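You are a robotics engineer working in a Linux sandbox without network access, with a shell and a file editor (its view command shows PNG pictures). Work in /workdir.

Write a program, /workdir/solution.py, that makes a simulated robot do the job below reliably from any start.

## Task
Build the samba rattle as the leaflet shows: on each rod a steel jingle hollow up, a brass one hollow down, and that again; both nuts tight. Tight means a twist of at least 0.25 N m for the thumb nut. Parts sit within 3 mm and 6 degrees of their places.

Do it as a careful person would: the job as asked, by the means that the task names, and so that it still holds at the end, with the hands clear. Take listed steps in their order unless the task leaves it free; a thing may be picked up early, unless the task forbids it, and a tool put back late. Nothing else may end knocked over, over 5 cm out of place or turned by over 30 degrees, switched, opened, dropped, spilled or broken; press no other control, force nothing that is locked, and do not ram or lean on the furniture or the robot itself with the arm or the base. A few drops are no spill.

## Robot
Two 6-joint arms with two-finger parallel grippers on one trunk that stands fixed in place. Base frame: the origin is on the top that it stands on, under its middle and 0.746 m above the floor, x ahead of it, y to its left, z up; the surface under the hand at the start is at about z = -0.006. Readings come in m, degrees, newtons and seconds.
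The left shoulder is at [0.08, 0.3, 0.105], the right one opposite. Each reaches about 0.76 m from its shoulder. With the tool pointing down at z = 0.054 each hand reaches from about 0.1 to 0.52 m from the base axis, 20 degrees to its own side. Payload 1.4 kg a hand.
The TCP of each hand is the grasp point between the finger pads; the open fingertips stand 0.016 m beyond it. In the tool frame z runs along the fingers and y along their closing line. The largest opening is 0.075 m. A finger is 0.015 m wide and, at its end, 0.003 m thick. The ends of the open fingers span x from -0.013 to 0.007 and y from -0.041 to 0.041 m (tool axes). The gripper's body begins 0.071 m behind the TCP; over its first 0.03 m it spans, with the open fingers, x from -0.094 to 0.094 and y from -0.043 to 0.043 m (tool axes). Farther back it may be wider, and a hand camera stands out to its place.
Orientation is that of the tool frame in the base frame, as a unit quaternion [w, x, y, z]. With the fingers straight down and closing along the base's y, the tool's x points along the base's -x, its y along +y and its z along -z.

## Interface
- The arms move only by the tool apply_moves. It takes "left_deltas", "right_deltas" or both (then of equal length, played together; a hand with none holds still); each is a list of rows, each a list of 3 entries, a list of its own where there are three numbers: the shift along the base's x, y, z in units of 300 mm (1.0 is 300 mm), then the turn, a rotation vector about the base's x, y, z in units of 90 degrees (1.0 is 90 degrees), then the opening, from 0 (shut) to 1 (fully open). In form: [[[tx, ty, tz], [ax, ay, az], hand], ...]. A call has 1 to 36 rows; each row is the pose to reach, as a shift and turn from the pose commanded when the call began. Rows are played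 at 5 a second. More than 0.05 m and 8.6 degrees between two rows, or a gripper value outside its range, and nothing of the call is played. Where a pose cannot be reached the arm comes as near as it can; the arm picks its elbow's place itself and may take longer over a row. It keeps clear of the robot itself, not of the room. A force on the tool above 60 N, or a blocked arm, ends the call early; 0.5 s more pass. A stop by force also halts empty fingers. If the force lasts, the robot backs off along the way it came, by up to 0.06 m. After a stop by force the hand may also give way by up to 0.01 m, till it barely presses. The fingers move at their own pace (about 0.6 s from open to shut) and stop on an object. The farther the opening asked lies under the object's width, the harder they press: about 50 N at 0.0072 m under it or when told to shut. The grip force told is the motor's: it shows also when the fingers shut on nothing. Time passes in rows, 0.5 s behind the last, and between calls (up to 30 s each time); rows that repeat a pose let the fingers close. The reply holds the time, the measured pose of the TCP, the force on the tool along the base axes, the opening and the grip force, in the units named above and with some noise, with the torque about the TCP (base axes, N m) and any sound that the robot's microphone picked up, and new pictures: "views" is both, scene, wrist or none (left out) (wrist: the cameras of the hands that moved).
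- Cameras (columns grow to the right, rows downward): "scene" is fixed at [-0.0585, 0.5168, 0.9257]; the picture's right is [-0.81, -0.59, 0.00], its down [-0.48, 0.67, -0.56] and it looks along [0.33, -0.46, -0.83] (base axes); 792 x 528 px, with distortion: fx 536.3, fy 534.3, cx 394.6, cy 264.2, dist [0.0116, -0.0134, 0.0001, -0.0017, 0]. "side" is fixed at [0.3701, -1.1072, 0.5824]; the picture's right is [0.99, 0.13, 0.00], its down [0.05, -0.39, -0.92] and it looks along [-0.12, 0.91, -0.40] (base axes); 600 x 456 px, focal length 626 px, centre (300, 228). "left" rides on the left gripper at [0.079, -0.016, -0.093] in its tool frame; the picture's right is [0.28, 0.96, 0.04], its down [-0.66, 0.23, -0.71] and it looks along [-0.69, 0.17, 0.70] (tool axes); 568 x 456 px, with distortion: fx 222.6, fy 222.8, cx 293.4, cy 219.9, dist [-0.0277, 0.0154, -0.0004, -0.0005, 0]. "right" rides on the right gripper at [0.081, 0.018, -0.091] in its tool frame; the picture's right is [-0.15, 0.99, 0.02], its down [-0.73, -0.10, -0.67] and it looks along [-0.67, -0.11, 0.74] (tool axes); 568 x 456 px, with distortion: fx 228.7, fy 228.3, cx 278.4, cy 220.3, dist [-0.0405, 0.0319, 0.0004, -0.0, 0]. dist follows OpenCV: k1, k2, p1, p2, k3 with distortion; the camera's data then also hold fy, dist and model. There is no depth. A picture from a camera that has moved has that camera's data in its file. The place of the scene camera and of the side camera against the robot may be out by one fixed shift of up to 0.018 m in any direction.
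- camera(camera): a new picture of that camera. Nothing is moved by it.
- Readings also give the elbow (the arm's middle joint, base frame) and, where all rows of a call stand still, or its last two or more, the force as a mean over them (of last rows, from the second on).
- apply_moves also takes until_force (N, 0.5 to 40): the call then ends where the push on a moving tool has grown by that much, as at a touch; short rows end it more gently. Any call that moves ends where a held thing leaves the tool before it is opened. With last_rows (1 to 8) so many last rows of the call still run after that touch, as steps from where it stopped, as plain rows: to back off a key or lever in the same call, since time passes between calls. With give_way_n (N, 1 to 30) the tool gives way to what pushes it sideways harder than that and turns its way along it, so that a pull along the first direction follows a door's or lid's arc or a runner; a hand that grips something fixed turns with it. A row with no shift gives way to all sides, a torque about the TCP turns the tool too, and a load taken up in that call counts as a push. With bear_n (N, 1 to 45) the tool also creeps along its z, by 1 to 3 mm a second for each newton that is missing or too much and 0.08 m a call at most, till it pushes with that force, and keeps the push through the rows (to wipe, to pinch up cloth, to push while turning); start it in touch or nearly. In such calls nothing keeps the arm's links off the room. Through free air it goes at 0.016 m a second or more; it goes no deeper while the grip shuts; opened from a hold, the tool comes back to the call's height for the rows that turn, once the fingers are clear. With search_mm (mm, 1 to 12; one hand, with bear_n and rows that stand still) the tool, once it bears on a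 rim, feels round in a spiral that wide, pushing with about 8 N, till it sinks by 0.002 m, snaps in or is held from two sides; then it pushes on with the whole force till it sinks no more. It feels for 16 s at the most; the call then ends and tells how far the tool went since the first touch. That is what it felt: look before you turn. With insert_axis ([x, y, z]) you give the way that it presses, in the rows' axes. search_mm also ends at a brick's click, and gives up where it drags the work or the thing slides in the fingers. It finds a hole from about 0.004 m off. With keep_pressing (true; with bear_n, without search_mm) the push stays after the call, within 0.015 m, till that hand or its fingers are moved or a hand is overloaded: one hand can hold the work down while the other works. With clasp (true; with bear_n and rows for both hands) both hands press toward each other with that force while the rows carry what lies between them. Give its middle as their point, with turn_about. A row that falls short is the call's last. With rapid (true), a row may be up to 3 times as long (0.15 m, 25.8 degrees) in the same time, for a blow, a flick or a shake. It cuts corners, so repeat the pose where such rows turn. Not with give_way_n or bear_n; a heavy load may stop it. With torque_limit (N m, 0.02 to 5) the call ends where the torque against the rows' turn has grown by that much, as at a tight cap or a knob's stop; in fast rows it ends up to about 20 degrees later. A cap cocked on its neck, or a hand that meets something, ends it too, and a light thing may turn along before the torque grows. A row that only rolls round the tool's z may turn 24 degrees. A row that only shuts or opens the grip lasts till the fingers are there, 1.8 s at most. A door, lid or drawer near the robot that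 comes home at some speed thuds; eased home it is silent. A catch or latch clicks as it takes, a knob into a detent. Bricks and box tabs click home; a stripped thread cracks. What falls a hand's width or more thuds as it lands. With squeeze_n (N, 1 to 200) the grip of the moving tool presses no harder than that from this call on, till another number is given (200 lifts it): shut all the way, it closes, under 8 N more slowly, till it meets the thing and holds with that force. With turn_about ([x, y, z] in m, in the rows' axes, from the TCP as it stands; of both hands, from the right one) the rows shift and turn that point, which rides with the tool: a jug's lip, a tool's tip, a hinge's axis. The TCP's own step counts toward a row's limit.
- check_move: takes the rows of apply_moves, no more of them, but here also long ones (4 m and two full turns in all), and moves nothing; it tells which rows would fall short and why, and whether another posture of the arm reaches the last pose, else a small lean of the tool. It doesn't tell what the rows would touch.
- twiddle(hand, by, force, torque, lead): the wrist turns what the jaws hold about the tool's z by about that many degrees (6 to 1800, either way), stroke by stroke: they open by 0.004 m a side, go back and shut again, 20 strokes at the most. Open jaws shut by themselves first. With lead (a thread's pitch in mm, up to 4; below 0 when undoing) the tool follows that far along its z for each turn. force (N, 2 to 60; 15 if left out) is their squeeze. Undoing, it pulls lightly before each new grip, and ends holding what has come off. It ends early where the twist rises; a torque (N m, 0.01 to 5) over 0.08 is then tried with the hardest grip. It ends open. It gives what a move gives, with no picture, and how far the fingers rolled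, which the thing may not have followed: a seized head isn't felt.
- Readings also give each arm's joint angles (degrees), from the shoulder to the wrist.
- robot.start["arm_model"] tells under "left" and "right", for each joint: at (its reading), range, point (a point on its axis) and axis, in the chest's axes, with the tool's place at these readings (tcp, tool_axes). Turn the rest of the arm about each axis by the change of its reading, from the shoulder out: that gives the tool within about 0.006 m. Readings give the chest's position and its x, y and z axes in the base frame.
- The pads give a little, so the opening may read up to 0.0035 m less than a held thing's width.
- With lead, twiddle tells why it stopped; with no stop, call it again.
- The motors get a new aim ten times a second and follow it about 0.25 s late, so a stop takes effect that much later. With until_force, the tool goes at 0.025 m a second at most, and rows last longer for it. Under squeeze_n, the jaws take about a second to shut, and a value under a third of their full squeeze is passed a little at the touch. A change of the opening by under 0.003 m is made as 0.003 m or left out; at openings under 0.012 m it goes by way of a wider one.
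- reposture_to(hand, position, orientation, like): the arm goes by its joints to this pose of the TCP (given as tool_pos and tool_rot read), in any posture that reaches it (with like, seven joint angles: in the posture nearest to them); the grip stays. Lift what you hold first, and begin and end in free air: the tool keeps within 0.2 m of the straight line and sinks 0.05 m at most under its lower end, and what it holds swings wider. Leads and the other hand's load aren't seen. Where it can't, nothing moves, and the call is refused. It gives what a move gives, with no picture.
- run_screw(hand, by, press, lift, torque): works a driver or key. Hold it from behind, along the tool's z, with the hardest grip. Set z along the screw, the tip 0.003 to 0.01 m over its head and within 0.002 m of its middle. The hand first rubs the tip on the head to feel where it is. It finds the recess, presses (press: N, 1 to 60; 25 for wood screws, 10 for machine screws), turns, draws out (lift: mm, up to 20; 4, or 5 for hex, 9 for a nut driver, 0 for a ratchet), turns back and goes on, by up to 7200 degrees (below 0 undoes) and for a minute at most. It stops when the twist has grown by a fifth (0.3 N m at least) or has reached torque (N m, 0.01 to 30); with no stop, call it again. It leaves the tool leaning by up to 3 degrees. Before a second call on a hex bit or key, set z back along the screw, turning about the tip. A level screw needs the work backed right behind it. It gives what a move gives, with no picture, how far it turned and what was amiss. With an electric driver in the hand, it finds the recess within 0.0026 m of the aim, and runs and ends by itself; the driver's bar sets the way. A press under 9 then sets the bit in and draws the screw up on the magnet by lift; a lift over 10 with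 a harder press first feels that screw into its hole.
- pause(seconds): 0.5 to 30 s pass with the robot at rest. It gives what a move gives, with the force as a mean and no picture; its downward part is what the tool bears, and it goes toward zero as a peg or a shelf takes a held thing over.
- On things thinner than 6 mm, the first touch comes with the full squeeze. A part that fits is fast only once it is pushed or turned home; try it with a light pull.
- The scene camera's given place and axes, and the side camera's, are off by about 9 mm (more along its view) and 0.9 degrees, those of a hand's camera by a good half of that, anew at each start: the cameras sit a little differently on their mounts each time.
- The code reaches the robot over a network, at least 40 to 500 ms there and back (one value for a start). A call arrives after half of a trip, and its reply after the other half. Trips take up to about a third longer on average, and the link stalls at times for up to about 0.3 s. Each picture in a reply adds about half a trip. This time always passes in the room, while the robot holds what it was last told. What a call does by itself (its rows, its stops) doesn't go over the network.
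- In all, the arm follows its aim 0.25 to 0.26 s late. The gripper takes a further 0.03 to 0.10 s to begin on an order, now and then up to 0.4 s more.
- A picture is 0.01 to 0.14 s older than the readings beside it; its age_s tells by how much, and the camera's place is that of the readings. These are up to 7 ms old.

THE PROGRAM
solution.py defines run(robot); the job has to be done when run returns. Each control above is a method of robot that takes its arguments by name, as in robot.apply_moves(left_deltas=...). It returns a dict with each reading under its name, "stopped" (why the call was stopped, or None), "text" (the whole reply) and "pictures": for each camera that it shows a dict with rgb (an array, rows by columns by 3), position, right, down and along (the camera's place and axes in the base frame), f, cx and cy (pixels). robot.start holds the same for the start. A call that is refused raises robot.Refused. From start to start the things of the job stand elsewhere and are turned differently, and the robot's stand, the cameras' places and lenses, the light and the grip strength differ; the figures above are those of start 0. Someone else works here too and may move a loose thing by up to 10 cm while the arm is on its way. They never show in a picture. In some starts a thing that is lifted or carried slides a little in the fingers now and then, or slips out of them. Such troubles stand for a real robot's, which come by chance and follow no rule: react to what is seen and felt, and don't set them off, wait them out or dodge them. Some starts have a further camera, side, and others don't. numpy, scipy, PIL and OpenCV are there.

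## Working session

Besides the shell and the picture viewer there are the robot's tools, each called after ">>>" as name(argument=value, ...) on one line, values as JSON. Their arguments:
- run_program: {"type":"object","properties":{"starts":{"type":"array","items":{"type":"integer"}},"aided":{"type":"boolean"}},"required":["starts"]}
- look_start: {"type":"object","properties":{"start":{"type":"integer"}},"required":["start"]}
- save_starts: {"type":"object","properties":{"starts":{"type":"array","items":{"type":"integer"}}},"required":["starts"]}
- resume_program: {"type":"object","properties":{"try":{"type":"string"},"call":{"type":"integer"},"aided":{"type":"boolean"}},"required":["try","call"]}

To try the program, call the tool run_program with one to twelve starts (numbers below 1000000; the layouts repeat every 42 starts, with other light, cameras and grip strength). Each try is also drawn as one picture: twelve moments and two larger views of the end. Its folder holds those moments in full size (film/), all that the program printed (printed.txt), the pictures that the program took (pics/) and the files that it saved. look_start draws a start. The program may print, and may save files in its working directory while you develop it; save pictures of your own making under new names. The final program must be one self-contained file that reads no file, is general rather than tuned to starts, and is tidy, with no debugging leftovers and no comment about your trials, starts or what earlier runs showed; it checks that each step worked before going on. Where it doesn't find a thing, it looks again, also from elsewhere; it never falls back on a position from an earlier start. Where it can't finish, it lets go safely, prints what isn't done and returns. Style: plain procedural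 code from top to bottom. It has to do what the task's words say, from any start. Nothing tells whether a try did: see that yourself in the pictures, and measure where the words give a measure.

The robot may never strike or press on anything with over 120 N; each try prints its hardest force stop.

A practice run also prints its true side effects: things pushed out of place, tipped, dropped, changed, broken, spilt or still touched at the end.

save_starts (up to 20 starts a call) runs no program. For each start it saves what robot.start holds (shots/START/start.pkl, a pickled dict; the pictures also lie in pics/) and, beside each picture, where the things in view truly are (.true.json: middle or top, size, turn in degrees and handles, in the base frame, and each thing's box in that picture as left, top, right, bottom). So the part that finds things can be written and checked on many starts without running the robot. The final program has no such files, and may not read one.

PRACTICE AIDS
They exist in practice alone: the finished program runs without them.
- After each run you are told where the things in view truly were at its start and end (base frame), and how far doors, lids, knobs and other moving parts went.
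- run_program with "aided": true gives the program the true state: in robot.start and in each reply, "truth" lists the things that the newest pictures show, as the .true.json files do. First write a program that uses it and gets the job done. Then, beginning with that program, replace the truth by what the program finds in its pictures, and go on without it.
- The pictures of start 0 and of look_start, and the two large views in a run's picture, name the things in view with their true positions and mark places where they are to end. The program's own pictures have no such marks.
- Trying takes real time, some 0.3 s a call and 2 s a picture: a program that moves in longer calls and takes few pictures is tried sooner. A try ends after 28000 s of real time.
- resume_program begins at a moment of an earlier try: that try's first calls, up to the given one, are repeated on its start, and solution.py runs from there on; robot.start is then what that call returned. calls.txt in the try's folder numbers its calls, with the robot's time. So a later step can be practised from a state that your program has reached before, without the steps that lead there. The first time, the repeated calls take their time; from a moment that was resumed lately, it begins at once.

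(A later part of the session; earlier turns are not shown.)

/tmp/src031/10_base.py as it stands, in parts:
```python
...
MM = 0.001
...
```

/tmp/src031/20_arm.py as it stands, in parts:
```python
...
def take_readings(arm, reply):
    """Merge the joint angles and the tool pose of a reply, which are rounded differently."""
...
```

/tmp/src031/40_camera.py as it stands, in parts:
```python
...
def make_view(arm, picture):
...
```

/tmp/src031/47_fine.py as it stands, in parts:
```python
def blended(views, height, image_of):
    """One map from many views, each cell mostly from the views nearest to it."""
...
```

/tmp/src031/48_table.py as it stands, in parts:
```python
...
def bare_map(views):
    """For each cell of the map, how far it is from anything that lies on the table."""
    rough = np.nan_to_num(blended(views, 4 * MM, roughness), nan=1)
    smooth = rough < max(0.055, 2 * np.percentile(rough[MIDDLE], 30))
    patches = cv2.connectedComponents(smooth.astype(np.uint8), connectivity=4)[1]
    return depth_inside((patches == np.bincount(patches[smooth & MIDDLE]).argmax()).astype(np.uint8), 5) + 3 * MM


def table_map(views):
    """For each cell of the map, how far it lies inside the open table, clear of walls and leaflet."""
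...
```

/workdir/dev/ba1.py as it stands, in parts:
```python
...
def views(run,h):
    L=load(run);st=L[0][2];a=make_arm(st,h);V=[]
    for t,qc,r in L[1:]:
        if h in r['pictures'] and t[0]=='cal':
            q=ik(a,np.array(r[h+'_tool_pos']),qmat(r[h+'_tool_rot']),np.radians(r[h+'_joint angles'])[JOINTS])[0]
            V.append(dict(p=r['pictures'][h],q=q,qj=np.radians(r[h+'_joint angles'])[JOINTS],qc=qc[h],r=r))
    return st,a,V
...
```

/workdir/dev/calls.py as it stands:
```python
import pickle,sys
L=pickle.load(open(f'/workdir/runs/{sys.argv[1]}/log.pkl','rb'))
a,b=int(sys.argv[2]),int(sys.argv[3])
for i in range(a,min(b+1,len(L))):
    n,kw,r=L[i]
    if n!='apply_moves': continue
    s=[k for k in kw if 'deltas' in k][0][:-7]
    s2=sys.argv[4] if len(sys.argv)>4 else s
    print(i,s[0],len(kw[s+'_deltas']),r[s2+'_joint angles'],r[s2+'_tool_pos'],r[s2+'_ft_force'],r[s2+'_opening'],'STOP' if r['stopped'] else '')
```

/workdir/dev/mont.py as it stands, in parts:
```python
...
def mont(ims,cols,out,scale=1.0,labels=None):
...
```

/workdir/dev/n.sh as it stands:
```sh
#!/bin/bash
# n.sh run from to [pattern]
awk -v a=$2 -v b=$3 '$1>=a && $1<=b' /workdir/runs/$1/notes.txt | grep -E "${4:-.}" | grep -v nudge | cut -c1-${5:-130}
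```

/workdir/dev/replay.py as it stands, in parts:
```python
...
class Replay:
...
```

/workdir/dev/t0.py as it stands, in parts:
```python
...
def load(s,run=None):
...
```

```bash
cd /workdir; cat src/60_plan.py; cat src/45_rough.py
```

```text
# ---------------------------------------------------------------- room for the hands

CARRY_HEIGHT = 150 * MM

# The hand as balls: x, y, z and radius. A finger's y is measured outward from its pad.
FINGER_BALLS = MM * np.array([[5, 1.5, 13, 3], [-3, 1.5, 13, 3], [4, 2, 3, 4], [-12, 2, 3, 4], [3, 3, -9, 5],
                              [-20, 3, -9, 5], [1, 6, -22, 7], [-28, 6, -22, 7], [0, 10, -40, 10], [-20, 10, -40, 10],
                              [-42, 10, -42, 10], [0, 16, -60, 11], [-48, 16, -58, 11]])
BODY_BALLS = MM * np.array([[x, y, -78, 14] for x in (-78, -42, -8) for y in (-42, -14, 14, 42)]
                           + [[-44, 0, -120, 36], [15, 0, -115, 12], [45, 0, -115, 12], [88, 0, -103, 26]])
WRIST_BALLS = MM * np.array([[-100, 0, -190, 36]])
GUARD_BALLS = MM * np.array([[-10, 0, -55, 82], [78, -17, -99, 57], [-29, 0, -170, 107]])    # kept off the own arm

# The robot's mast and foot plates as upright columns: x, y, top and radius.
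ROBOT_COLUMNS = MM * np.array([[0, 0, 60, 48], [0, 0, 1000, 28]] + [
    [x, side * y, 20, 12] for x in (36, 60, 84) for y in range(212, 389, 22) for side in (1, -1)])


def hand_balls(arm, joints, opening):
    fingers = [(FINGER_BALLS + [0, opening / 2, 0, 0]) * [1, side, 1, 1] for side in (1, -1)]
    balls, tool = np.vstack(fingers + [BODY_BALLS, arm.load]), true_pose(arm, joints)
    wrist = tool @ inverse(chain(arm, joints)[0]) @ chain(arm, joints * [1, 1, 1, 1, 1, 0])[0]
    centres = np.vstack([carry(tool, balls[:, :3]), carry(wrist, WRIST_BALLS[:, :3])])
    return centres, np.r_[balls[:, 3], WRIST_BALLS[:, 3]]


def columns_of(kind, place):
    """A thing as upright columns."""
    if kind == "frame":
        local = [(x, 0, 18, 19) for x in range(-168, 169, 14)]
        local += [(x, 0, 74, 2) for x in RODS] + [(x, 0, 89, 3) for x in POSTS]
    elif kind == "rail":
        local = [(x, 0, 5, 17) for x in range(-112, 113, 14)]
    elif kind == "sleeve":
        local = [(0, z, 8, 9) for z in (-15, 0, 15)]
    else:
        local = [{"nut": (0, 0, 10, 13), "peg": (0, 0, 0, 6)}.get(kind, (0, 0, 3, 22))]
    x, z, top, radius = MM * np.array(local).T
    return np.c_[carry(place, np.c_[x, 0 * x, z]) + top[:, None] * UP, radius]


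def obstacles(shop, arm, without=None):
    """The columns that an arm has to keep off: the parts, the robot's stands and the other arm."""
    things = [("frame", shop.frame)] * (without is None or without.kind != "frame")
    things += [("peg", place) for place in shop.pegs]
    things += [(part.kind, part.place) for part in shop.loose if part is not without]
    things += [(part.kind, shop.frame @ part.place) for part in shop.built if part is not without]
    centres, radii = hand_balls(arm.other, arm.other.rest, 0)
    links = chain(arm.other, arm.other.rest)[2]
    links = np.vstack([links, np.linspace(links[1], links[2], 5), np.linspace(links[2], links[3], 5)])
    return np.vstack([columns_of(*thing) for thing in things] + [
        ROBOT_COLUMNS, np.c_[centres, radii], np.c_[links + UP * 55 * MM, np.full(len(links), 55 * MM)]])


def lack(room, wanted):
    return max(0, 1 - room / wanted)


def strain(arm, joints):
    """How near the arm is to being stretched out, or the hand to its own arm; over 1 it is hard to steer."""
    tool, _, (base, shoulder, elbow, *_) = chain(arm, joints)
    centres = carry(tool, GUARD_BALLS[:, :3] * [1, arm.mirror, 1])
    room = min((norm(centres - np.linspace(end, shoulder, 20)[:, None]) - GUARD_BALLS[:, 3]).min() - extra
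               for end, extra in ((base * [1, 1, 0], 9 * MM), (elbow, 0)))
    return lack(joints[2] - 26 * DEG, 20 * DEG) ** 2 + 1.5 * lack(room, 25 * MM) ** 2 + 5 * lack(room, 5 * MM)


def keeps_clear(arm, tool, opening):
    """Whether the robot lets a hand come this near itself, and a little nearer. It goes by the present opening."""
    if apart(tool, pose(arm.points[0])) > 0.185 and apart(tool, pose()) > 0.21:
        return True
    if abs(arm.opening - opening) > 6 * MM and not holding(arm):
        set_grip(arm, opening)
    path = np.linspace(arm.aim, joints_for(arm, tool) + 1.2 * DEG * np.eye(6)[2], 9)[1:]
    return "last pose" not in arm.robot.check_move(**{arm.side + "_deltas": rows_for(arm, path)})["text"]


def crowding(shop, columns, arm, joints, opening):
    """How badly the hand at these joint angles crowds things, walls and leaflet; over 1 it may touch."""
    centres, radii = hand_balls(arm, joints, opening)
    beside = norm(centres[:, None, :2] - columns[:, :2]) - columns[:, 3]
    over = centres[:, 2:] - columns[:, 2]
    gaps = np.hypot(beside.clip(0), over.clip(0)) + np.maximum(beside, over).clip(None, 0)
    things = (gaps.min(axis=1) - radii).min()
    ground = (centres[:, 2] - 1.5 * radii).min() + 5 * MM
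    boards = np.hypot(read_map(shop.bare, centres[None])[0].clip(0), (centres[:, 2] - 12 * MM).clip(0)) - radii
    walls = (read_map(shop.table, centres[None])[0] - radii + 0.1 * centres[:, 2]).min()
    return (2 * lack(things, 9 * MM) ** 2 + lack(ground, 2 * MM) + lack(boards[radii > 9 * MM].min(), 12 * MM) ** 2
            + lack(walls, 25 * MM))


def carry_height(tool):
    """A hand that is pitched far over hangs lower than its fingers."""
    return CARRY_HEIGHT + 1.4 * MM * max(0, 135 - lean(tool) / DEG)


def overhead(arm, tool, height):
    """Joint angles at a height over a tool pose, with the hand tipped or moved outward as far as that takes."""
    high = at_height(tool, max(height, tool[2, 3]))
    outward = unit((high[:3, 3] - arm.points[0]) * [1, 1, 0])
    for shift, pitch in product(np.arange(0, 130, 15) * MM, np.arange(0, 45, 4) * DEG):
        goal = nudged(high, np.r_[outward * shift, np.cross(outward, UP) * pitch])
        joints = joints_for(arm, goal, margin=1.5 * DEG)
        if joints is not None and strain(arm, joints) < 0.8 and keeps_clear(arm, goal, arm.grip):
            return joints
    return None


def travel(shop, arm, goal):
    """Go to these joint angles well above the table, by the way that has the most room."""
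    columns, start = obstacles(shop, arm), arm.joints
    ways = [[goal], [np.r_[start[0], goal[1:]], goal], [np.r_[goal[0], start[1:]], goal],
            [np.r_[start[0], FOLDED[1:5], start[5]], np.r_[goal[0], FOLDED[1:5], goal[5]], goal]]
    costs = [0.1 * len(way) + max(crowding(shop, columns, arm, joints, arm.grip) + max(0.8, strain(arm, joints))
                                  + max(0, CARRY_HEIGHT - 10 * MM - true_pose(arm, joints)[2, 3]) / (10 * MM)
                                  for joints in filled_in(arm, way, 40 * MM)) for way in ways]
    way = ways[np.argmin(costs)]
    if min(costs) > 1.6: note("TRAVEL", np.array(costs))  # dev
    follow(arm, way[:-1] + [goal + lead(goal - start)])
    correct_aim(arm)


def rise(arm, straight_up=25 * MM):
    """Lift the hand out from among the things, to the height at which it travels."""
    top = carry_height(tool_now(arm))
    if tool_now(arm)[2, 3] < top - 10 * MM:
        straight(arm, raised(tool_now(arm), straight_up))
        path = [overhead(arm, tool_now(arm), height) for height in (90 * MM, 120 * MM, top)]
        follow(arm, [joints + lead(joints - arm.joints) for joints in path if joints is not None] or [arm.joints])


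def park(shop, arm):
    if np.abs(arm.rest - arm.joints).max() > 3 * DEG:
        rise(arm)
        travel(shop, arm, arm.rest)


def come_over(shop, arm, tool, height):
    """Bring the hand to this height over a tool pose."""
    path = [overhead(arm, tool, max(height, level)) for level in (carry_height(tool), 110 * MM, 0)]
    require(all(joints is not None for joints in path), "the hand cannot get there")
    park(shop, arm.other)
    rise(arm)
    travel(shop, arm, path[0])
    require(alike(tool_now(arm), true_pose(arm, path[0]), 25 * MM, 8 * DEG), "the hand did not get there")
    if height < CARRY_HEIGHT:
        follow(arm, [joints + lead(joints - arm.joints) for joints in path[1:]], 14 * MM)


# ---------------------------------------------------------------- planning

WIDTH = {"steel": 43.5 * MM, "brass": 43.5 * MM, "sleeve": 17.5 * MM, "rail": 32 * MM, "nut": 25 * MM, "frame": 36 * MM}
HELD_AT = {"steel": 7 * MM, "brass": 7 * MM, "sleeve": 6 * MM, "rail": 8 * MM, "nut": 10 * MM, "frame": 20 * MM}
MOUTH = {"steel": -5 * MM, "brass": 3.5 * MM, "sleeve": -22.5 * MM, "rail": -5 * MM, "nut": -10 * MM}  # of its hole
PIN_TOP = {"steel": 72.8 * MM, "brass": 72.8 * MM, "sleeve": 87.5 * MM, "rail": 87.5 * MM, "nut": 89.3 * MM}
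DEPTH = {"steel": 26 * MM, "brass": 26 * MM, "sleeve": 36 * MM, "rail": 25.5 * MM, "nut": 10 * MM}  # when let go
PITCHES = np.array(sorted(range(-66, 49, 6), key=abs)) * DEG
PAD = np.array([point for point in corners(range(-18, 8), [0], np.arange(0, 16, 0.5))
                if point[2] - 1.1 * point[0] < 20.5 * MM])


def hand_pose(point, within, bearing, pitch):
    """The tool with a point of its own at a point of the room, facing the bearing and reaching out by the pitch."""
    return tilted(point, bearing, np.pi - pitch) @ pose(-within)


def pitch_for(upward):
    """The pitch at which this direction of the tool points up."""
    return np.arctan2(-upward[0], -upward[2])


def clearing(kind):
    """How far the open fingers must rise to be clear above a part."""
    return 38 * MM if kind in ("sleeve", "frame") else 25 * MM


def floor_under(kind, place):
    """The height of the table or board beside a part."""
    return underside(kind, place) * (underside(kind, place) < 11 * MM)


def grip_point(kind, place, pitch):
    """Where a part is held between the pads: as deep as usual, or as deep as the surface under it allows."""
    down, room = np.array([np.sin(pitch), 0, np.cos(pitch)]), place[2, 3] - floor_under(kind, place)
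    lowest, usual = (PAD @ down).max(), UP * HELD_AT[kind]
    return usual if lowest - usual @ down < room else PAD[np.abs(lowest - PAD @ down - room) < 0.6 * MM].mean(axis=0)


def stances(arm, kind, place, slant):
    """The costs, bearings and pitches of a hand on a part. The slant is its pitch once the part is upright."""
    ahead, toward, angle = heading(place[:3, 3] - arm.points[0]), heading(place[:3, 2]), lean(place)
    if kind in BARS:
        ways = [(heading(place[:3, 0]) + half, slant) for half in (0, np.pi)]
    elif np.sin(angle) < 0.18:
        ways = [(ahead + turn * DEG, wrapped(slant - np.pi * (angle > 1))) for turn in range(-105, 106, 15)]
    else:
        ways = [(toward + half, wrapped(slant - angle * np.cos(half) + end))
                for half in (0, np.pi) for end in ((0, np.pi) if kind == "sleeve" else [0])]
    easy = (42 if place[2, 3] - floor_under(kind, place) > 3 * MM else 18) * DEG
    return sorted((0.25 * wrapped(bearing - ahead) ** 2 + (pitch / easy) ** 2, bearing, pitch)
                  for bearing, pitch in ways if -68 * DEG < pitch < 50 * DEG)


def stance_cost(shop, columns, arm, tool, opening, lift):
    """What speaks against a tool pose, and against rising straight up from it."""
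    cost = sum(other is arm and alike(tool, failed, 40 * MM, 25 * DEG) for other, failed in shop.failed)
    for height in (lift, 0):
        joints = joints_for(arm, raised(tool, height), margin=3 * DEG + arm.errors[:6].clip(0))
        if joints is None:
            return np.inf
        cost += crowding(shop, columns, arm, joints, opening) + strain(arm, joints)
    return cost


def blindness(shop, columns, arm, tool):
    """What speaks against the view from a tool pose: things before the fingertips, or the frame behind them."""
    sight = np.linspace(tool[:3, 3], (raised(tool, 50 * MM) @ arm.mount)[:3, 3], 12)[1:, None] - columns[:, :3]
    hidden = np.any((norm(sight[..., :2]) < columns[:, 3]) & (sight[..., 2] < 10 * MM) & (columns[:, 3] > 7 * MM))
    over_an_end = 30 * MM < apart(shop.frame, tool) < 120 * MM and tool[2, 3] > 40 * MM
    facing_it = np.cos(heading(shop.frame[:3, 3] - tool[:3, 3]) - bearing_of(tool))
    return 1.5 * hidden + over_an_end * max(0, facing_it) ** 4


def best_stance(shop, job, place, lift, limit, within=None):
    """The cost and the tool pose of the best way under a limit to hold a job's part at a place."""
    arm, opening = job.arm, WIDTH[job.kind] + 13 * MM
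    best, columns = (limit, None), obstacles(shop, arm, without=job.part)
    for cost, bearing, pitch in stances(arm, job.kind, place, job.slant):
        if cost < best[0] and norm(place[:3, 3] - arm.points[0]) < 0.72:
            tool = hand_pose(place[:3, 3], grip_point(job.kind, place, pitch) if within is None else within,
                             bearing, pitch)
            cost += stance_cost(shop, columns, arm, tool, opening, lift) + blindness(shop, columns, arm, tool)
            if cost < best[0] and all(keeps_clear(arm, raised(tool, height), opening) for height in (lift, 0)):
                best = cost, tool
    return best


def plan_move(shop, part, target, lift, slants=PITCHES, off_middle=0):
    """The arm and the two tool poses with which to take a part and to leave it at the target, if one is given."""
    gripped = part.place @ pose([off_middle, 0, 0])
    best = SimpleNamespace(cost=40, arm=None)
    for slant, arm in product(slants, shop.arms):
        job = SimpleNamespace(arm=arm, kind=part.kind, part=part, slant=slant, target=target, lift=lift)
        spare = best.cost - (0 if target is None else min(stances(arm, job.kind, target, slant) + [(np.inf,)])[0])
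        job.cost, job.take = best_stance(shop, job, gripped, clearing(part.kind), spare)
        if job.take is not None:
            job.within = carry(inverse(job.take), part.place[:3, 3])
            job.dbg = round(slant / DEG), round(pitch_for(job.take[2]) / DEG), round(float(job.cost), 2)  # dev
            if target is not None:
                leaving, job.leave = best_stance(shop, job, target, lift, best.cost - job.cost + 0.01, job.within)
                job.cost += leaving
            best = min(best, job, key=lambda plan: plan.cost)
    return best


def on_pin(shop, kind, x):
    """The pose in which a part is let go on the pin at x."""
    return shop.frame @ pose([x * MM, 0, PIN_TOP[kind] - DEPTH[kind] - MOUTH[kind]])


def plan_fitting(shop, part, x):
    """The move that puts a part on the pin at x."""
    slants = PITCHES[(PITCHES > -25 * DEG) | (part.kind != "rail")]
    job = plan_move(shop, part, on_pin(shop, part.kind, x), DEPTH[part.kind] + 12 * MM, slants)
    job.x = x
    return job


def in_turn(shop, kind):
    """The loose parts of a kind, the farthest from the frame first."""
    return sorted((part for part in shop.loose if part.kind == kind), key=lambda part: -apart(part.place, shop.frame))


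def next_job(shop, kind, pins):
    """Share the loose parts of a kind out among the pins, and give the easiest of these moves, if any."""
    jobs = [[plan_fitting(shop, part, x) for x in pins] for part in in_turn(shop, kind)[:len(pins)]]
    costs = np.array([[job.cost for job in row] for row in jobs]).reshape(-1, len(pins))
    shared = [jobs[row][column] for row, column in zip(*linear_sum_assignment(costs))]
    return min((job for job in shared if job.arm), key=lambda job: job.cost, default=None)


def awkwardness(shop, kind, place, shifts=0):
    """How hard it is for both arms to reach a part, or for each to reach its end of the frame; 1 is the limit."""
    leftward = place[:3, 0] * np.sign(place[1, 0]) * 0.13 * (kind == "frame")
    reaches = [norm((place[:3, 3] + shifts + arm.mirror * leftward - arm.points[0])[..., :2]) for arm in shop.arms]
    return np.abs(np.array(reaches) - 0.36).max(axis=0) / 0.2


def free_places(shop, part):
    """Poses in which a part can be laid on the bare table, the roomiest and handiest first."""
    turns = [(turn, 0) for turn in (range(45, 136, 15) if part.kind in BARS else [0])]
    turns += [(90, 90), (-90, 90)] * bool(part.kind not in JINGLES and np.sin(lean(part.place)) > 0.7)
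    grid, rated = MAP[::5, ::5].reshape(-1, 3), []
    for turn, tilt in turns:
        way = tilted(np.zeros(3), turn * DEG, tilt * DEG)
        way = raised(way, -underside(part.kind, way))
        columns = columns_of(part.kind, way)
        room, walls = [(read_map(cells, grid[:, None] + columns[:, :3]) - columns[:, 3]).min(axis=1)
                       for cells in (shop.bare, shop.table)]
        worth = (np.minimum(room, 35 * MM) + 0.3 * np.minimum(walls, 0.13) - 0.1 * (tilt > 0) + (room > 4 * MM)
                 - 0.06 * awkwardness(shop, part.kind, way, grid) ** 2)
        for _ in range(5):
            best = worth.argmax()
            rated.append((worth[best], pose(grid[best]) @ way))
            worth[norm(grid - grid[best]) < 80 * MM] = 0
    return [place for worth, place in sorted(rated, key=lambda rating: -rating[0]) if worth > 0.5]


# ---------------------------------------------------------------- the table from above

CELL = 2 * MM
MAP = np.stack(np.meshgrid(np.arange(-0.2, 0.9, CELL), np.arange(-0.9, 1.0, CELL), [0.0]), axis=-1)[:, :, 0]
MIDDLE = norm((MAP - [0.3, 0, 0]) / [0.2, 0.45, 1]) < 1    # the cells right ahead of the arms


def from_above(view, height, *images):
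    """Images of a view, as they fall on the cells of the map at this height."""
    places = cv2.resize(pixels(view, MAP[2::5, 2::5] + UP * height).astype(np.float32), None, fx=5, fy=5)
    return [sample(image, places) for image in images]


def rough_calibration(arm, views):
    """Find the joints' offsets from marks that show in several pictures."""
    sift = cv2.SIFT_create(contrastThreshold=0.012)
    seen = []
    for view in views:
        grey, mask = from_above(view, 10 * MM, view.image.mean(axis=2).clip(0, 255).astype(np.uint8), view.mask)
        spots = sift.detect(grey, cv2.erode(mask, np.ones((9, 9), np.uint8)))
        spots = {spot.pt: cv2.KeyPoint(*spot.pt, spot.size, 0, 0, spot.octave) for spot in spots if spot.size < 8}
        spots, looks = sift.compute(grey, list(spots.values()))
        points = np.array([(*spot.pt, 0) for spot in spots]).reshape(-1, 3) * CELL + MAP[0, 0] + UP * 10 * MM
        seen.append((points, looks, unit(carry(inverse(view.camera), points))))
    pairs = []
    for (i, (points, looks, rays)), (j, (others, other_looks, other_rays)) in combinations(enumerate(seen), 2):
        if min(len(points), len(others)) > 2:
            for best, second in cv2.BFMatcher().knnMatch(looks, other_looks, 2):
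                a, b = best.queryIdx, best.trainIdx
                if best.distance < min(200, 0.8 * second.distance) and norm(points[a] - others[b]) < 70 * MM:
                    pairs.append((i, j, rays[a], other_rays[b]))
    first, second, first_rays, second_rays = map(np.array, zip(*pairs))

    def misses(change):
        errors = ERROR_MEAN + np.r_[change, np.zeros(12)] * ERROR_SPREAD
        cameras = np.array([true_pose(arm, view.joints, errors) @ arm.mount for view in views])
        a = np.einsum("nij,nj->ni", cameras[first, :3, :3], first_rays)
        b = np.einsum("nij,nj->ni", cameras[second, :3, :3], second_rays)
        base = cameras[second, :3, 3] - cameras[first, :3, 3]
        across_a, across_b = np.cross(base, a), np.cross(base, b)
        apart = 250 * (across_a * b).sum(axis=1) / (np.hypot(norm(across_a), norm(across_b)) + 1e-9)
        return np.r_[np.sign(apart) * np.sqrt(np.log1p((apart / slack) ** 2)) * 0.5, change]

    change = np.zeros(6)
    for slack in (8, 3, 1):
        change = least_squares(misses, change).x
    arm.errors = ERROR_MEAN + np.r_[change, np.zeros(12)] * ERROR_SPREAD
    start = views[0].joints
    arm.errors[6:9] = chain(arm, start)[0][:3, 3] + UP * 5 * MM - true_pose(arm, start)[:3, 3]
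    for view in views:
        place_view(view)
    arm.dbg = len(first), np.percentile(np.abs(misses(change)) * 2, [25, 50, 75])  # dev
```

```bash
cd /workdir; cat src/47_fine.py; cat src/40_camera.py; cat dev/mkshops.py dev/replay.py dev/t_replay.py; ls dev/cache | wc -l; ls dev/cache | head -5; df -h /workdir | tail -1
```

```text
def blended(views, height, image_of):
    """One map from many views, each cell mostly from the views nearest to it."""
    total, weights = 0, 1e-9
    for view in views:
        image, mask = from_above(view, height, image_of(view), view.mask)
        weight = mask * cv2.resize(norm(MAP[2::5, 2::5] - view.camera[:3, 3]) ** -6, None, fx=5, fy=5)
        total, weights = total + image * weight, weights + weight
    return np.where(weights > 1e-9, total / weights, np.nan).astype(np.float32)


def candidates(views, kind, region=True, lift=0):
    """Likely poses for parts of a kind, the likeliest first: where the map has their colour and shape."""
    if kind in BARS:
        rim = np.vstack([corners(np.linspace(-118, 118, 10), (-17, 17), [0]), corners((-125, 125), (-8, 0, 8), [0])])
        outward = np.where(np.abs(rim) >= [125 * MM, 17 * MM, 1], np.sign(rim), 0)
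        turns = np.arange(0, 180, 2) * DEG
    else:
        rim = ring(BODIES[kind][0, 0] / MM, 0, count=16)
        outward, turns = unit(rim), [0]
    for view in views:
        view.likeness.clear()
    level = blended(views, max(STORED_AT[kind], 12 * MM) + lift, lambda view: likeness(view, kind))
    plain = np.nan_to_num(level, nan=np.nanmedian(level))
    cells = np.flatnonzero((cv2.morphologyEx(plain, cv2.MORPH_GRADIENT, np.ones((25, 25))) > 0.3) & region)
    scores, headings = np.zeros(level.size), np.zeros(level.size)
    for turn in turns:
        inner, outer = [np.round((rim + side * outward) @ rot(-UP * turn) / CELL).astype(int) @ [1, level.shape[1], 0]
                        for side in (-5 * MM, 7 * MM)]
        score = np.mean([np.nan_to_num(level.take(cells + a, mode="clip") - level.take(cells + b, mode="clip"),
                                       nan=0.1).clip(-0.5, 0.5) for a, b in zip(inner, outer)], axis=0) * 2
        better = score > scores[cells]
        scores[cells[better]], headings[cells[better]] = score[better], turn
    scores = cv2.GaussianBlur(scores.reshape(level.shape), (0, 0), 0.8).ravel()
    places, found = MAP.reshape(-1, 3), []
    while scores.max() > 0.4 and len(found) < 12:
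        best = scores.argmax()
        found.append(pose(places[best] + UP * STORED_AT[kind], rot(UP * headings[best])))
        found[-1][3, 0] = scores[best] * 1e-12  # dev
        scores[norm(places - places[best]) < max(1.5 * norm(rim).max(), 20 * MM)] = 0
    return found


def fine_calibration(arms, views):
    """Fit the arms' errors, together with the places of the larger parts, to those parts' edges."""
    kinds, guesses = zip(*[(kind, place) for kind, count in (("frame", 1), ("rail", 1), ("steel", 6), ("brass", 6))
                           for place in candidates(views, kind)[:count]])
    places, expected = list(guesses), [arm.errors for arm in arms]
    spread = np.concatenate([ERROR_SPREAD] * 2 + [
        leeway(10, 0.1, 0.05, 3) if kind == "frame" else leeway(10, 0.5, 1, 3) for kind in kinds])
    for reach in (12, 9, 6, 4, 3, 3, 2, 2):
        rows = []
        for view in views:
            arm, column = view.arm, 18 * (view.arm is arms[1])
            twists = np.array([step_between(view.tool, true_pose(arm, view.joints, arm.errors + 1e-6 * one)) / 1e-6
                               for one in np.eye(18)])
            for index, (kind, place) in enumerate(zip(kinds, places)):
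                if norm(place[:3, 3] - view.camera[:3, 3]) < 0.48:
                    terms = edge_terms(view, SHAPES[kind], place, reach)[0] * 0.4
                    shifts = twists[:, :3] + np.cross(twists[:, 3:], place[:3, 3] - view.tool[:3, 3])
                    row = np.zeros((len(terms), len(spread) + 1))
                    row[:, column:column + 18] = -terms[:, :6] @ np.c_[shifts, twists[:, 3:]].T
                    row[:, 36 + 6 * index:42 + 6 * index], row[:, -1] = terms[:, :6], terms[:, 6]
                    rows.append(row)
        straying = [arm.errors - errors for arm, errors in zip(arms, expected)] + list(map(step_between, guesses, places))
        step = best_step(np.vstack(rows), np.concatenate(straying), spread)
        for arm, change in zip(arms, step[:36].reshape(2, 18)):
            arm.errors = arm.errors + change
        places = list(map(nudged, places, step[36:].reshape(-1, 6)))
        for view in views:
            place_view(view)
    arms[0].dbg = kinds, guesses, places, np.vstack(rows)[:, -1]  # dev


# ---------------------------------------------------------------- the hand cameras

# The fingers' outlines as a hand's camera sees them, with y measured outward from the pad.
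FINGERS = MM * np.array([
    [[-44.22, 0.39, -35.82], [-29.65, 0.48, -15.04], [-16.87, 0.06, 1.17], [-4.13, 0.07, 15.4], [7.35, 0.07, 15.25],
     [7.15, 2.66, 14.03], [7.39, 6.83, -11.09], [7.57, 7.54, -13.96], [8.41, 21.19, -49.31]],
    [[-37.38, 0.8, -25.74], [-26.84, 0.51, -9.09], [-17.51, -0.1, 1.18], [-4.59, -0.06, 15.93], [7.2, 0, 15.73],
     [6.29, 2.86, 14.77], [6.13, 7.45, -10.61], [6.32, 8.22, -13.28], [6.04, 23.13, -48.56]]])
FINGER_ROOT = MM * np.array([[12, 27, -66], [20, 27, -75], [20, 0, -75], [-60, 0, -62]])
PALM = MM * np.array([[-60, 70, -62], [-60, -70, -62], [10, -70, -140], [10, 70, -140]])


def finger_outline(arm, opening, side, root=False):
    points = FINGERS[0 if side == arm.mirror else 1]
    points = np.vstack([points, FINGER_ROOT]) if root else points
    return ((points + [0, opening / 2, 0]) * [1, side, 1])[::side]


def pixels(view, points):
    """Where points of the room lie in a picture."""
    local = carry(inverse(view.camera), points)
    x, y = np.moveaxis(local[..., :2] / np.maximum(local[..., 2:], MM), -1, 0)
    k1, k2, p1, p2 = view.distortion[:4]
    r2 = np.minimum(x * x + y * y, 4)
    scale = 1 + k1 * r2 + k2 * r2 * r2 + 2 * np.clip(p1 * y + p2 * x, -0.1, 0.1)
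    bent = np.stack([x * scale + p2 * r2, y * scale + p1 * r2], axis=-1)
    return np.clip(bent * np.diag(view.lens)[:2] + view.lens[:2, 2], -20000, 20000)


def sample(image, places, how=cv2.INTER_LINEAR):
    return cv2.remap(image, places.astype(np.float32), None, how)


def hand_mask(view, holding=False):
    """1 where the hand hides nothing. A held part is hidden by the camera's own side's finger at most."""
    mask = np.ones(view.image.shape[:2], np.uint8)
    shapes = [finger_outline(view.arm, view.opening, side, root=True) for side in (1, -1)
              if not holding or side * view.arm.mount[1, 3] > view.opening / 2]
    for shape in shapes + [PALM]:
        cv2.fillPoly(mask, [pixels(view, carry(view.tool, shape)).round().astype(np.int32)], 0)
    return cv2.erode(mask, np.ones((7, 7), np.uint8), borderValue=0)


def place_view(view):
    view.tool = true_pose(view.arm, view.joints)
    view.camera = view.tool @ view.arm.mount


def make_view(arm, picture):
    view = SimpleNamespace(
        arm=arm, joints=arm.joints + arm.play, opening=arm.opening, likeness={},
        image=picture["rgb"].astype(np.float32) * arm.balance,
        lens=np.array([[picture["f"], 0, picture["cx"]], [0, picture.get("fy", picture["f"]), picture["cy"]],
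                       [0, 0, 1]]),
        distortion=np.array(picture.get("dist", np.zeros(5)), float))
    place_view(view)
    view.mask = hand_mask(view)
    return view


def look(arm):
    return make_view(arm, arm.robot.camera(camera=arm.side)["pictures"][arm.side])


def beads(view, line):
    """Points along a line of corners, a few pixels apart, with their pixels and the normals there."""
    lengths = norm(np.diff(unit(line - view.camera[:3, 3]), axis=0)) * view.lens[0, 0]
    at = np.interp(np.arange(1, lengths.sum(), 3), np.r_[0, np.cumsum(lengths)], np.arange(len(line)))
    way = np.diff(line, axis=0)[at.astype(int)]
    points = line[at.astype(int)] + way * (at % 1)[:, None]
    places = pixels(view, points)
    along = unit(pixels(view, points + 0.1 * MM * unit(way)) - places)
    return points, places, along[:, ::-1] * [1, -1]


def edge_offsets(image, places, normals, reach):
    """How far along each normal the nearest clear edge lies, and how strong it is.

    In an image of one channel, only edges that fall along the normal count.
    """
    steps = np.arange(-reach - 1, reach + 1.01, 0.5)
    line = places[:, None] + steps[:, None] * normals[:, None]
    aside = normals[:, None, ::-1] * [0.8, -0.8]
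    profile = sum(sample(image, line + k * aside, cv2.INTER_CUBIC) for k in (-1, 0, 1)) / 3
    slope = (profile[:, :-3] + profile[:, 1:-2] - profile[:, 2:-1] - profile[:, 3:]) / 2
    slope = norm(slope) if slope.ndim == 3 else slope
    steps = steps[2:-3] + 0.25
    before, here, after = slope[:, :-2], slope[:, 1:-1], slope[:, 2:]
    peaks = here * (here >= before) * (here >= after)
    best = np.arange(len(places)), np.argmax(peaks * np.exp(-0.5 * (steps / reach) ** 2), axis=1)
    bend = np.minimum(before[best] - 2 * here[best] + after[best], -1e-9)
    return steps[best[1]] + 0.25 * np.clip((before[best] - after[best]) / bend, -1, 1), peaks[best]


def edge_slopes(view, points, normals, about):
    """How far outline points move along their normals as their body shifts, and turns about a point."""
    places = pixels(view, points)
    slopes = np.stack([((pixels(view, points + 1e-6 * axis) - places) * normals).sum(axis=1) / 1e-6
                       for axis in np.eye(3)], axis=1)
    return np.hstack([slopes, np.cross(points - about, slopes)])


def edge_weights(offsets, reach):
    return 2 / np.hypot(1, offsets / (0.2 * reach))


def best_step(terms, straying, spread):
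    """The least-squares step for rows of weighted slopes and misses, with a pull back to the expected."""
    slopes = terms[:, :-1] * spread
    return spread * np.linalg.solve(slopes.T @ slopes + np.eye(len(spread)),
                                    slopes.T @ terms[:, -1] - straying / spread)


def find_mount(arm, views):
    """Find how the camera sits on the hand and what its colour cast is, from the dark grey fingers."""
    view = SimpleNamespace(**vars(views[0]))
    view.camera = arm.mount
    image = np.mean([other.image for other in views], axis=0)
    outlines = [finger_outline(arm, view.opening, side) for side in (1, -1)]
    points, _, normals = map(np.vstack, zip(*[beads(view, line) for line in outlines]))
    shade = cv2.GaussianBlur(np.log(image.mean(axis=2) + 5), (0, 0), 1.5)
    shifts, scores = MM * np.array(list(product(np.arange(-18, 18.1, 1.2), repeat=3))), []
    for some in np.array_split(shifts, 31):
        places = pixels(view, points[::3] - some[:, None])
        contrast = sample(shade, places + 2 * normals[::3]) - sample(shade, places - 2 * normals[::3])
        scores.extend(np.clip(contrast, -0.15, 0.3).sum(axis=1))
    view.camera = pose(shifts[np.argmax(scores)]) @ arm.mount
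    for reach in (5, 4, 3, 2, 2, 2):
        points, places, normals = map(np.vstack, zip(*[beads(view, line) for line in outlines]))
        offsets, strength = edge_offsets(-image.mean(axis=2), places, normals, reach)
        inside = np.all((places > 8) & (places < np.array(shade.shape[::-1]) - 8), axis=1)
        weights = edge_weights(offsets, reach) * (strength > 3) * inside
        terms = np.c_[-edge_slopes(view, points, normals, view.camera[:3, 3]), offsets] * weights[:, None]
        view.camera = nudged(view.camera, best_step(terms, step_between(arm.mount, view.camera),
                                                    np.repeat([5 * MM, 0.4 * DEG], 3)))
    grey = np.median(sample(image, (places - 5 * normals)[None, inside])[0], axis=0)
    arm.mount, arm.balance = view.camera, grey.mean() / grey
    for view in views:
        view.image = view.image * arm.balance
        place_view(view)
        view.mask = hand_mask(view)
    arm.dbg = np.median(np.abs(offsets))  # dev
# offline survey for all layouts -> dev/cache/shop<s>.pkl
exec(open('/workdir/dev/lo.py').read())
for s in list(range(42))[int(sys.argv[1])::2] if len(sys.argv)==2 else map(int,sys.argv[2:]):
    runs=[os.path.basename(d) for d in sorted(glob.glob(f'/workdir/runs/*_start{s}')) if os.path.exists(d+'/shop55.pkl')]
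    log=[]
    def note(*a): log.append(a)
    if runs: shop=open_shop(Replay(runs[-1]));survey(shop)
    else:
        R,arms,V,T=load(s);arms[0].other,arms[1].other=arms[::-1]
        for a in arms: find_mount(a,V[a.side]);rough_calibration(a,V[a.side])
        views=V['left']+V['right'];fine_calibration(arms,views)
        shop=SimpleNamespace(robot=R,arms=arms,frame=pose(axes=rot(UP*np.pi/2)),built=[],empty=[],failed=[],table=table_map(views));take_stock(shop,views)
        shop.pegs=[p.place for p in shop.loose if on_peg(p.kind,p.place)]
    shop.robot=None
    for a in shop.arms: a.robot=None;a.reply={};a.joints=a.aim=FOLDED
    pickle.dump(shop,open(f'/workdir/dev/cache/shop{s}.pkl','wb'))
    sup=[([l[-1] for l in log if l[0]=='find' and norm(l[2]*MM-p.place[:3,3])<1e-6][0],p.kind) for p in shop.loose]
    if len(shop.loose)!=17 or len(shop.pegs)!=12 or min(sup)[0]<0.55 or max(lean(p.place) for p in shop.loose)>0.1: print(s,len(shop.loose),len(shop.pegs),min(sup),[(p.kind,round(lean(p.place)/DEG)) for p in shop.loose if lean(p.place)>0.1],flush=True)
import pickle,glob,cv2,numpy as np,sys,os
sys.path.insert(0,'/workdir/dev')
from mont import mont
np.set_printoptions(precision=2,suppress=True,linewidth=200)
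def source(extra=()):
    return ''.join(open(f).read() for f in sorted(glob.glob('/workdir/src/*.py'))+list(extra))
class End(BaseException): pass
class Replay:
    class Refused(Exception): pass
    def __init__(s,run):
        s.dir=f'/workdir/runs/{run}';s.L=pickle.load(open(s.dir+'/log.pkl','rb'));s.i=0
        for c in('left','right','scene','side'):
            fs=sorted(glob.glob(f'{s.dir}/pics/*_{c}.png'),key=lambda f:int(os.path.basename(f).split('_')[0]))
            ps=[r['pictures'][c] for _,_,r in s.L if c in r['pictures']]
            for p,f in zip(ps[::-1],fs[::-1]):p['file']=f
        s.start=s.get(0)
    def get(s,i):
        r=dict(s.L[i][2]);r['pictures']={c:{**p,'rgb':cv2.imread(p['file'])[...,::-1].copy()} for c,p in r['pictures'].items() if 'file' in p};return r
    def __getattr__(s,name):
        if name.startswith('__'): raise AttributeError(name)
        def f(**kw):
            if name=='check_move' and (s.i+1>=len(s.L) or s.L[s.i+1][0]!=name): return dict(text='',stopped=None,pictures={})
            s.i+=1
            while s.i<len(s.L) and name!='check_move' and s.L[s.i][0]=='check_move': s.i+=1
            if s.i>=len(s.L) or s.L[s.i][0]!=name: raise End(s.i)
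            if 'refused' in s.L[s.i][2]: raise s.Refused(s.L[s.i][2]['refused'])
            return s.get(s.i)
        return f
import sys,os
sys.path.insert(0,'/workdir/dev')
from replay import *
os.makedirs('/tmp/rp',exist_ok=True);os.chdir('/tmp/rp')
if os.path.exists('notes.txt'): os.remove('notes.txt')
G={'__name__':'sol'};exec(open('/workdir/solution.py').read(),G)
try: G['run'](Replay(sys.argv[1]))
except End as e: print('diverged at',e)
68
drop13.pkl
drop22.pkl
drop29.pkl
drop72.pkl
fine12.pkl
/dev/vda        252G   15G   67G  19% /
```

```bash
cd /workdir; python3 dev/calls.py 027_start149 455 470; dev/n.sh 027_start149 440 470 | cut -c1-110; python3 dev/calls.py 030_start209 1480 1502;  dev/n.sh 030_start209 1440 1502 'PLAN|TROUB|sunk|miss'
```

```text
455 l 3 [9.3, 20.6, 0.0, 83.0, 72.4, 90.3, 3.5] [0.393, 0.2432, 0.1101] [0.9, 0.4, 0.4] 0.0161 
456 l 2 [9.3, 20.4, 0.0, 82.9, 72.6, 90.7, 3.5] [0.393, 0.2445, 0.1116] [2.4, -0.9, 1.1] 0.0161 
457 l 3 [9.4, 20.4, 0.0, 83.0, 72.4, 90.5, 3.5] [0.3933, 0.2438, 0.1111] [1.6, -0.5, 0.4] 0.0161 
458 l 2 [9.3, 20.4, 0.0, 83.0, 72.5, 90.3, 3.5] [0.3929, 0.2436, 0.1115] [0.5, 0.7, -0.6] 0.0161 
460 l 2 [9.3, 20.0, 0.0, 82.9, 72.6, 90.3, 3.5] [0.3927, 0.2437, 0.1137] [2.3, -0.9, 0.2] 0.0161 
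462 l 7 [9.3, 21.9, 0.0, 83.2, 72.3, 90.1, 3.4] [0.3924, 0.2435, 0.1021] [-1.5, 1.0, -1.0] 0.0161 
464 l 8 [9.4, 20.4, 0.0, 87.0, 68.4, 90.2, 3.5] [0.393, 0.2429, 0.0935] [2.8, -0.2, 16.1] 0.0161 
465 l 5 [9.1, 21.2, 0.0, 85.2, 70.4, 90.1, 3.4] [0.3926, 0.2442, 0.0972] [-2.8, 0.3, -1.6] 0.0161 
466 l 9 [9.3, 20.4, 0.0, 87.0, 68.3, 90.1, 3.5] [0.3929, 0.243, 0.0936] [3.0, -0.2, 16.4] 0.0161 
467 l 5 [9.3, 21.4, 0.0, 84.5, 70.9, 90.2, 3.5] [0.3933, 0.2435, 0.0991] [-2.1, -0.1, -0.7] 0.0161 
468 l 8 [9.4, 22.1, 0.0, 89.4, 65.5, 90.2, 3.5] [0.3929, 0.2429, 0.0732] [-0.9, -0.1, 0.8] 0.0161 
469 l 4 [9.3, 22.1, 0.0, 89.3, 65.8, 90.1, 3.5] [0.3924, 0.2434, 0.0741] [-0.5, 0.6, 0.0] 0.0301 
470 l 6 [9.2, 20.8, 0.0, 80.6, 75.2, 90.2, 3.3] [0.3916, 0.2444, 0.1199] [-1.0, 0.0, 0.0] 0.0301 
443 part [-1.3   0.54  0.67 -0.   -0.15  0.54] 0.76
444 gripped 16.1 34.9 [0.77 0.   5.13]
451 held [-0.2   0.08 -0.11 -0.16 -0.46 -0.01] 1.1 0.71
451 frame [-0.32  0.41 -1.45 -0.27 -0.05 -0.  ] 0.57
453 held [-0.2   0.08 -0.11 -0.16 -0.46 -0.01] 0.1 0.74
453 frame [ 0.83  0.5  -1.98 -0.11 -0.36  0.01] 0.57
453 miss [ 0.95 -0.15 -6.75] 0.0
459 held [-0.3   0.08  0.07 -0.12 -0.32  0.01] 1.2 0.69
459 frame [-0.56 -0.34 -0.89 -0.12 -0.31  0.02] 0.56
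459 miss [-0.39 -0.21  2.1 ] 0.0
461 held [-0.3   0.08  0.07 -0.12 -0.32  0.01] 0.9 0.72
461 frame [-0.25 -0.18 -0.62 -0.12 -0.16  0.03] 0.56
461 miss [-0.42 -0.31  0.18] 0.0
463 held [-0.3   0.08  0.07 -0.12 -0.32  0.01] 2.7 0.69
463 frame [-0.08  0.67 -1.8  -0.07 -0.34 -0.08] 0.53
463 sunk [0.13 0.56 5.69] [-1.5, 1.0, -1.0]
464 down [-0.37  0.55 15.2 ] [2.8, -0.2, 16.1]
466 down [-0.33  0.62 15.17] [3.0, -0.2, 16.4]
468 down [ 0.44  0.39 34.66] [-0.9, -0.1, 0.8]
1480 l 5 [43.8, -9.3, 0.0, 120.9, 72.4, 90.1, -0.8] [0.181, 0.185, 0.0947] [-1.2, 0.3, -0.5] 0.016 
1481 l 7 [44.1, -10.0, 0.0, 121.9, 71.4, 90.0, -0.6] [0.1797, 0.1848, 0.0919] [2.2, -3.3, 24.2] 0.016 
1482 l 5 [43.7, -9.2, 0.0, 120.8, 72.5, 90.1, -1.2] [0.1818, 0.1857, 0.0946] [-2.1, 1.1, -0.6] 0.016 
1483 l 7 [43.8, -9.7, 0.0, 121.7, 71.6, 90.0, -0.9] [0.1803, 0.1856, 0.092] [2.2, -2.7, 24.0] 0.016 
1484 l 5 [44.0, -9.8, 0.0, 121.2, 72.2, 90.0, -0.9] [0.1801, 0.1851, 0.0946] [-1.8, 0.5, -1.1] 0.016 
1485 l 7 [43.9, -10.0, 0.0, 121.9, 71.4, 90.0, -0.7] [0.1799, 0.1849, 0.0922] [2.8, -2.0, 23.7] 0.016 
1486 l 5 [43.7, -9.4, 0.0, 120.9, 72.4, 90.1, -1.0] [0.1811, 0.1856, 0.0945] [-1.5, 1.3, -1.2] 0.016 
1487 l 7 [43.9, -9.5, 0.0, 121.6, 71.7, 90.0, -0.8] [0.1807, 0.185, 0.0922] [1.9, -1.5, 22.8] 0.016 
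1488 l 5 [43.7, -9.7, 0.0, 121.0, 72.3, 90.1, -1.0] [0.1809, 0.1859, 0.0949] [-1.7, -0.5, -2.5] 0.016 
1489 l 7 [43.9, -10.3, 0.0, 122.0, 71.3, 90.1, -0.6] [0.18, 0.1855, 0.0924] [3.0, -1.5, 24.3] 0.016 
1490 l 5 [44.0, -9.1, 0.0, 120.7, 72.5, 90.0, -0.8] [0.1806, 0.1845, 0.0947] [-0.7, 1.5, -1.4] 0.016 
1491 l 7 [44.1, -9.9, 0.0, 121.7, 71.5, 90.0, -0.5] [0.1796, 0.1841, 0.0922] [2.3, -2.1, 23.4] 0.016 
1492 l 5 [43.7, -9.0, 0.0, 120.7, 72.6, 90.2, -1.1] [0.1813, 0.1856, 0.0947] [-2.0, 1.0, -1.4] 0.016 
1493 l 7 [43.8, -10.2, 0.0, 121.9, 71.4, 90.0, -0.9] [0.1804, 0.1855, 0.0922] [2.3, -2.2, 23.9] 0.016 
1494 l 5 [43.9, -9.4, 0.0, 120.9, 72.4, 90.1, -1.0] [0.1805, 0.1853, 0.0948] [-0.1, 0.9, -2.3] 0.016 
1495 l 7 [44.1, -10.2, 0.0, 122.0, 71.4, 90.0, -0.8] [0.1795, 0.1849, 0.0921] [3.1, -2.0, 23.5] 0.016 
1496 l 5 [43.7, -8.7, 0.0, 120.5, 72.6, 90.1, -0.9] [0.1815, 0.1852, 0.0947] [-1.5, 0.4, -0.1] 0.016 
1497 l 7 [44.2, -9.5, 0.0, 121.5, 71.7, 90.0, -0.4] [0.1797, 0.1841, 0.0923] [3.2, -3.1, 24.5] 0.016 
1498 l 5 [43.6, -9.6, 0.0, 121.0, 72.4, 90.1, -1.3] [0.1815, 0.1863, 0.0949] [-2.4, -2.2, -1.5] 0.016 
1499 l 7 [43.7, -10.2, 0.0, 122.0, 71.4, 90.0, -1.1] [0.1804, 0.1863, 0.092] [1.7, -3.3, 24.6] 0.016 
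1500 l 4 [43.8, -9.8, 0.0, 122.7, 71.4, 90.1, -1.2] [0.1778, 0.1884, 0.0888] [-0.7, 0.1, -1.3] 0.0308 
1501 l 8 [43.5, -10.5, 0.0, 113.0, 81.8, 90.1, -1.6] [0.1788, 0.1898, 0.1338] [-1.6, 1.2, -2.9] 0.0308 
1447 PLAN sleeve -106 left (0, 0, 0.0)
1470 miss [-0.38  0.55 -8.3 ] -0.0
1474 miss [ 0.42 -0.17  0.17] -0.0
1476 sunk [ 0.47  0.   10.23] [-0.7, 0.7, 0.0]
```

```bash
cd /workdir; cat dev/lo.py; cat dev/mont.py; cat > dev/maps.py <<'E'
# caches top-down maps of the first survey of runs
exec(open('/workdir/dev/lo.py').read())
def note(*a): pass
ds=sorted(sum([glob.glob('/workdir/runs/'+p+'*') for p in sys.argv[2:]],[]))
for d in ds[int(sys.argv[1])::2]:
    run=os.path.basename(d);out=f'/workdir/dev/cache/map_{run}.npz'
    if os.path.exists(out): continue
    fs=sorted(glob.glob(d+'/shop*.pkl'),key=lambda f:int(os.path.basename(f)[4:-4]))
    if not fs or not os.path.exists(d+'/log.pkl'): continue
    shop=pickle.load(open(fs[0],'rb'));R=Replay(run);views=[]
    arms={a.side:a for a in shop.arms}
    for i in range(0,56):
        if not R.L[i][2]['pictures']: 
            for a in arms.values(): take_readings(a,R.L[i][2])
            continue
        r=R.get(i)
        for c,p in r['pictures'].items():
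            if c in arms:
                if i==0: take_readings(arms[c],r)
                views.append(make_view(arms[c],p))
    rgb=np.dstack([blended(views,0,lambda v:np.log(v.image[...,c]+3)) for c in range(3)])
    np.savez_compressed(out,rgb=rgb.astype(np.float16),rough=blended(views,4*MM,roughness).astype(np.float16),table=table_map(views).astype(np.float16),bare=bare_map(views).astype(np.float16),
       parts=np.array([p.place[:3,3] for p in shop.loose]),n=len(views))
E
(python3 dev/maps.py 0 026 027 028 029 030 031 & python3 dev/maps.py 1 026 027 028 029 030 031; wait) 2>&1 | tail; ls dev/cache/map_* | wc -l
```

```text
# helpers: views of a recorded survey / look_over
exec(open('/workdir/dev/t0.py').read())
def shops(R): return sorted((int(os.path.basename(f)[4:-4]),f) for f in glob.glob(R.dir+'/shop*.pkl'))
def views_between(R,shop,a,b):
    V=[]
    for i in range(a,b+1):
        r=R.L[i][2]
        if 'left_tool_pos' in r:
            for arm in shop.arms: take_readings(arm,r)
        for arm in shop.arms:
            if arm.side in r['pictures']: V.append(make_view(arm,R.get(i)['pictures'][arm.side]));V[-1].call=i
    return V
def first(run):
    R=Replay(run);n,f=shops(R)[0];shop=pickle.load(open(f,'rb'));return R,shop,views_between(R,shop,0,n)
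def last(run):
    R=Replay(run);(a,_),(n,f)=shops(R)[-2:];shop=pickle.load(open(f,'rb'));return R,shop,views_between(R,shop,a+1,n)
def topdown(V,h=0): return np.nan_to_num(np.dstack([blended(V,h,lambda v:v.image[...,c]) for c in(2,1,0)]))
def cell(p): return tuple(((np.asarray(p)[:2]-MAP[0,0,:2])/CELL).round().astype(int).tolist())
SHOW=np.repeat([1e3,1/DEG],3)
def sketch(*a): pass
_s=open('/workdir/dev/sk.py').read();exec(_s[_s.index('def getview'):_s.index('if __name__')])
cv2.setNumThreads(1)
def keeps_clear(*a): return True
import sys,cv2,numpy as np
def mont(ims,cols,out,scale=1.0,labels=None):
    ims=[cv2.resize(i,None,fx=scale,fy=scale,interpolation=cv2.INTER_CUBIC if scale>1 else cv2.INTER_AREA) for i in ims]
    H=max(i.shape[0] for i in ims);W=max(i.shape[1] for i in ims)
    rows=(len(ims)+cols-1)//cols
    M=np.zeros((rows*H,cols*W,3),np.uint8)
    for k,i in enumerate(ims):
        i=i.copy()
        if labels: cv2.putText(i,str(labels[k]),(3,14),0,0.45,(0,255,255),1)
        M[k//cols*H:k//cols*H+i.shape[0],k%cols*W:k%cols*W+i.shape[1]]=i
    cv2.imwrite(out,M)
if __name__=='__main__':
    cols=int(sys.argv[1]);sc=float(sys.argv[2]);fs=sys.argv[3:]
    crop=None
    if ',' in fs[0]: crop=list(map(int,fs.pop(0).split(',')))
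    ims=[cv2.imread(f) for f in fs]
    if crop: ims=[i[crop[1]:crop[3],crop[0]:crop[2]] for i in ims]
    mont(ims,cols,'/tmp/a.png',sc,[f.split('/')[-1][:-4] for f in fs])
Traceback (most recent call last):
  File "/workdir/dev/maps.py", line 2, in <module>
    exec(open('/workdir/dev/lo.py').read())
    ~~~~^^^^^^^^^^^^^^^^^^^^^^^^^^^^^^^^^^^
  File "<string>", line 2, in <module>
  File "<string>", line 32, in <module>
FileNotFoundError: [Errno 2] No such file or directory: '/tmp/a.png'
30
```

```bash
cd /workdir; (python3 dev/maps.py 0 026 027 028 029 030 031 & python3 dev/maps.py 1 026 027 028 029 030 031; wait) 2>&1 | tail -3; ls dev/cache/map_* | wc -l; cat > dev/mapsv.py <<'E'
import numpy as np,cv2,glob,sys
sys.path.insert(0,'dev')
from mont import mont
fs=sorted(glob.glob('dev/cache/map_*'),key=lambda f:int(f.split('start')[1][:-4])%42)
ims=[];lab=[]
for f in fs[int(sys.argv[1]):int(sys.argv[2])]:
    z=np.load(f);im=np.exp(np.nan_to_num(z['rgb'].astype(np.float32)))[...,::-1]
    im=(im/np.median(im[300:600,150:350])*70).clip(0,255).astype(np.uint8).copy()
    cv2.drawContours(im,cv2.findContours((z['table']>0).astype(np.uint8),cv2.RETR_LIST,cv2.CHAIN_APPROX_SIMPLE)[0],-1,(0,0,255),3)
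    ims.append(np.ascontiguousarray(im.transpose(1,0,2)[::-1,::-1]));s=int(f.split('start')[1][:-4]);lab.append(f'{s} L{s%42}')
mont(ims,5,'/tmp/a.png',0.4,lab)
E
python3 dev/mapsv.py 0 30
```

```text
60
```

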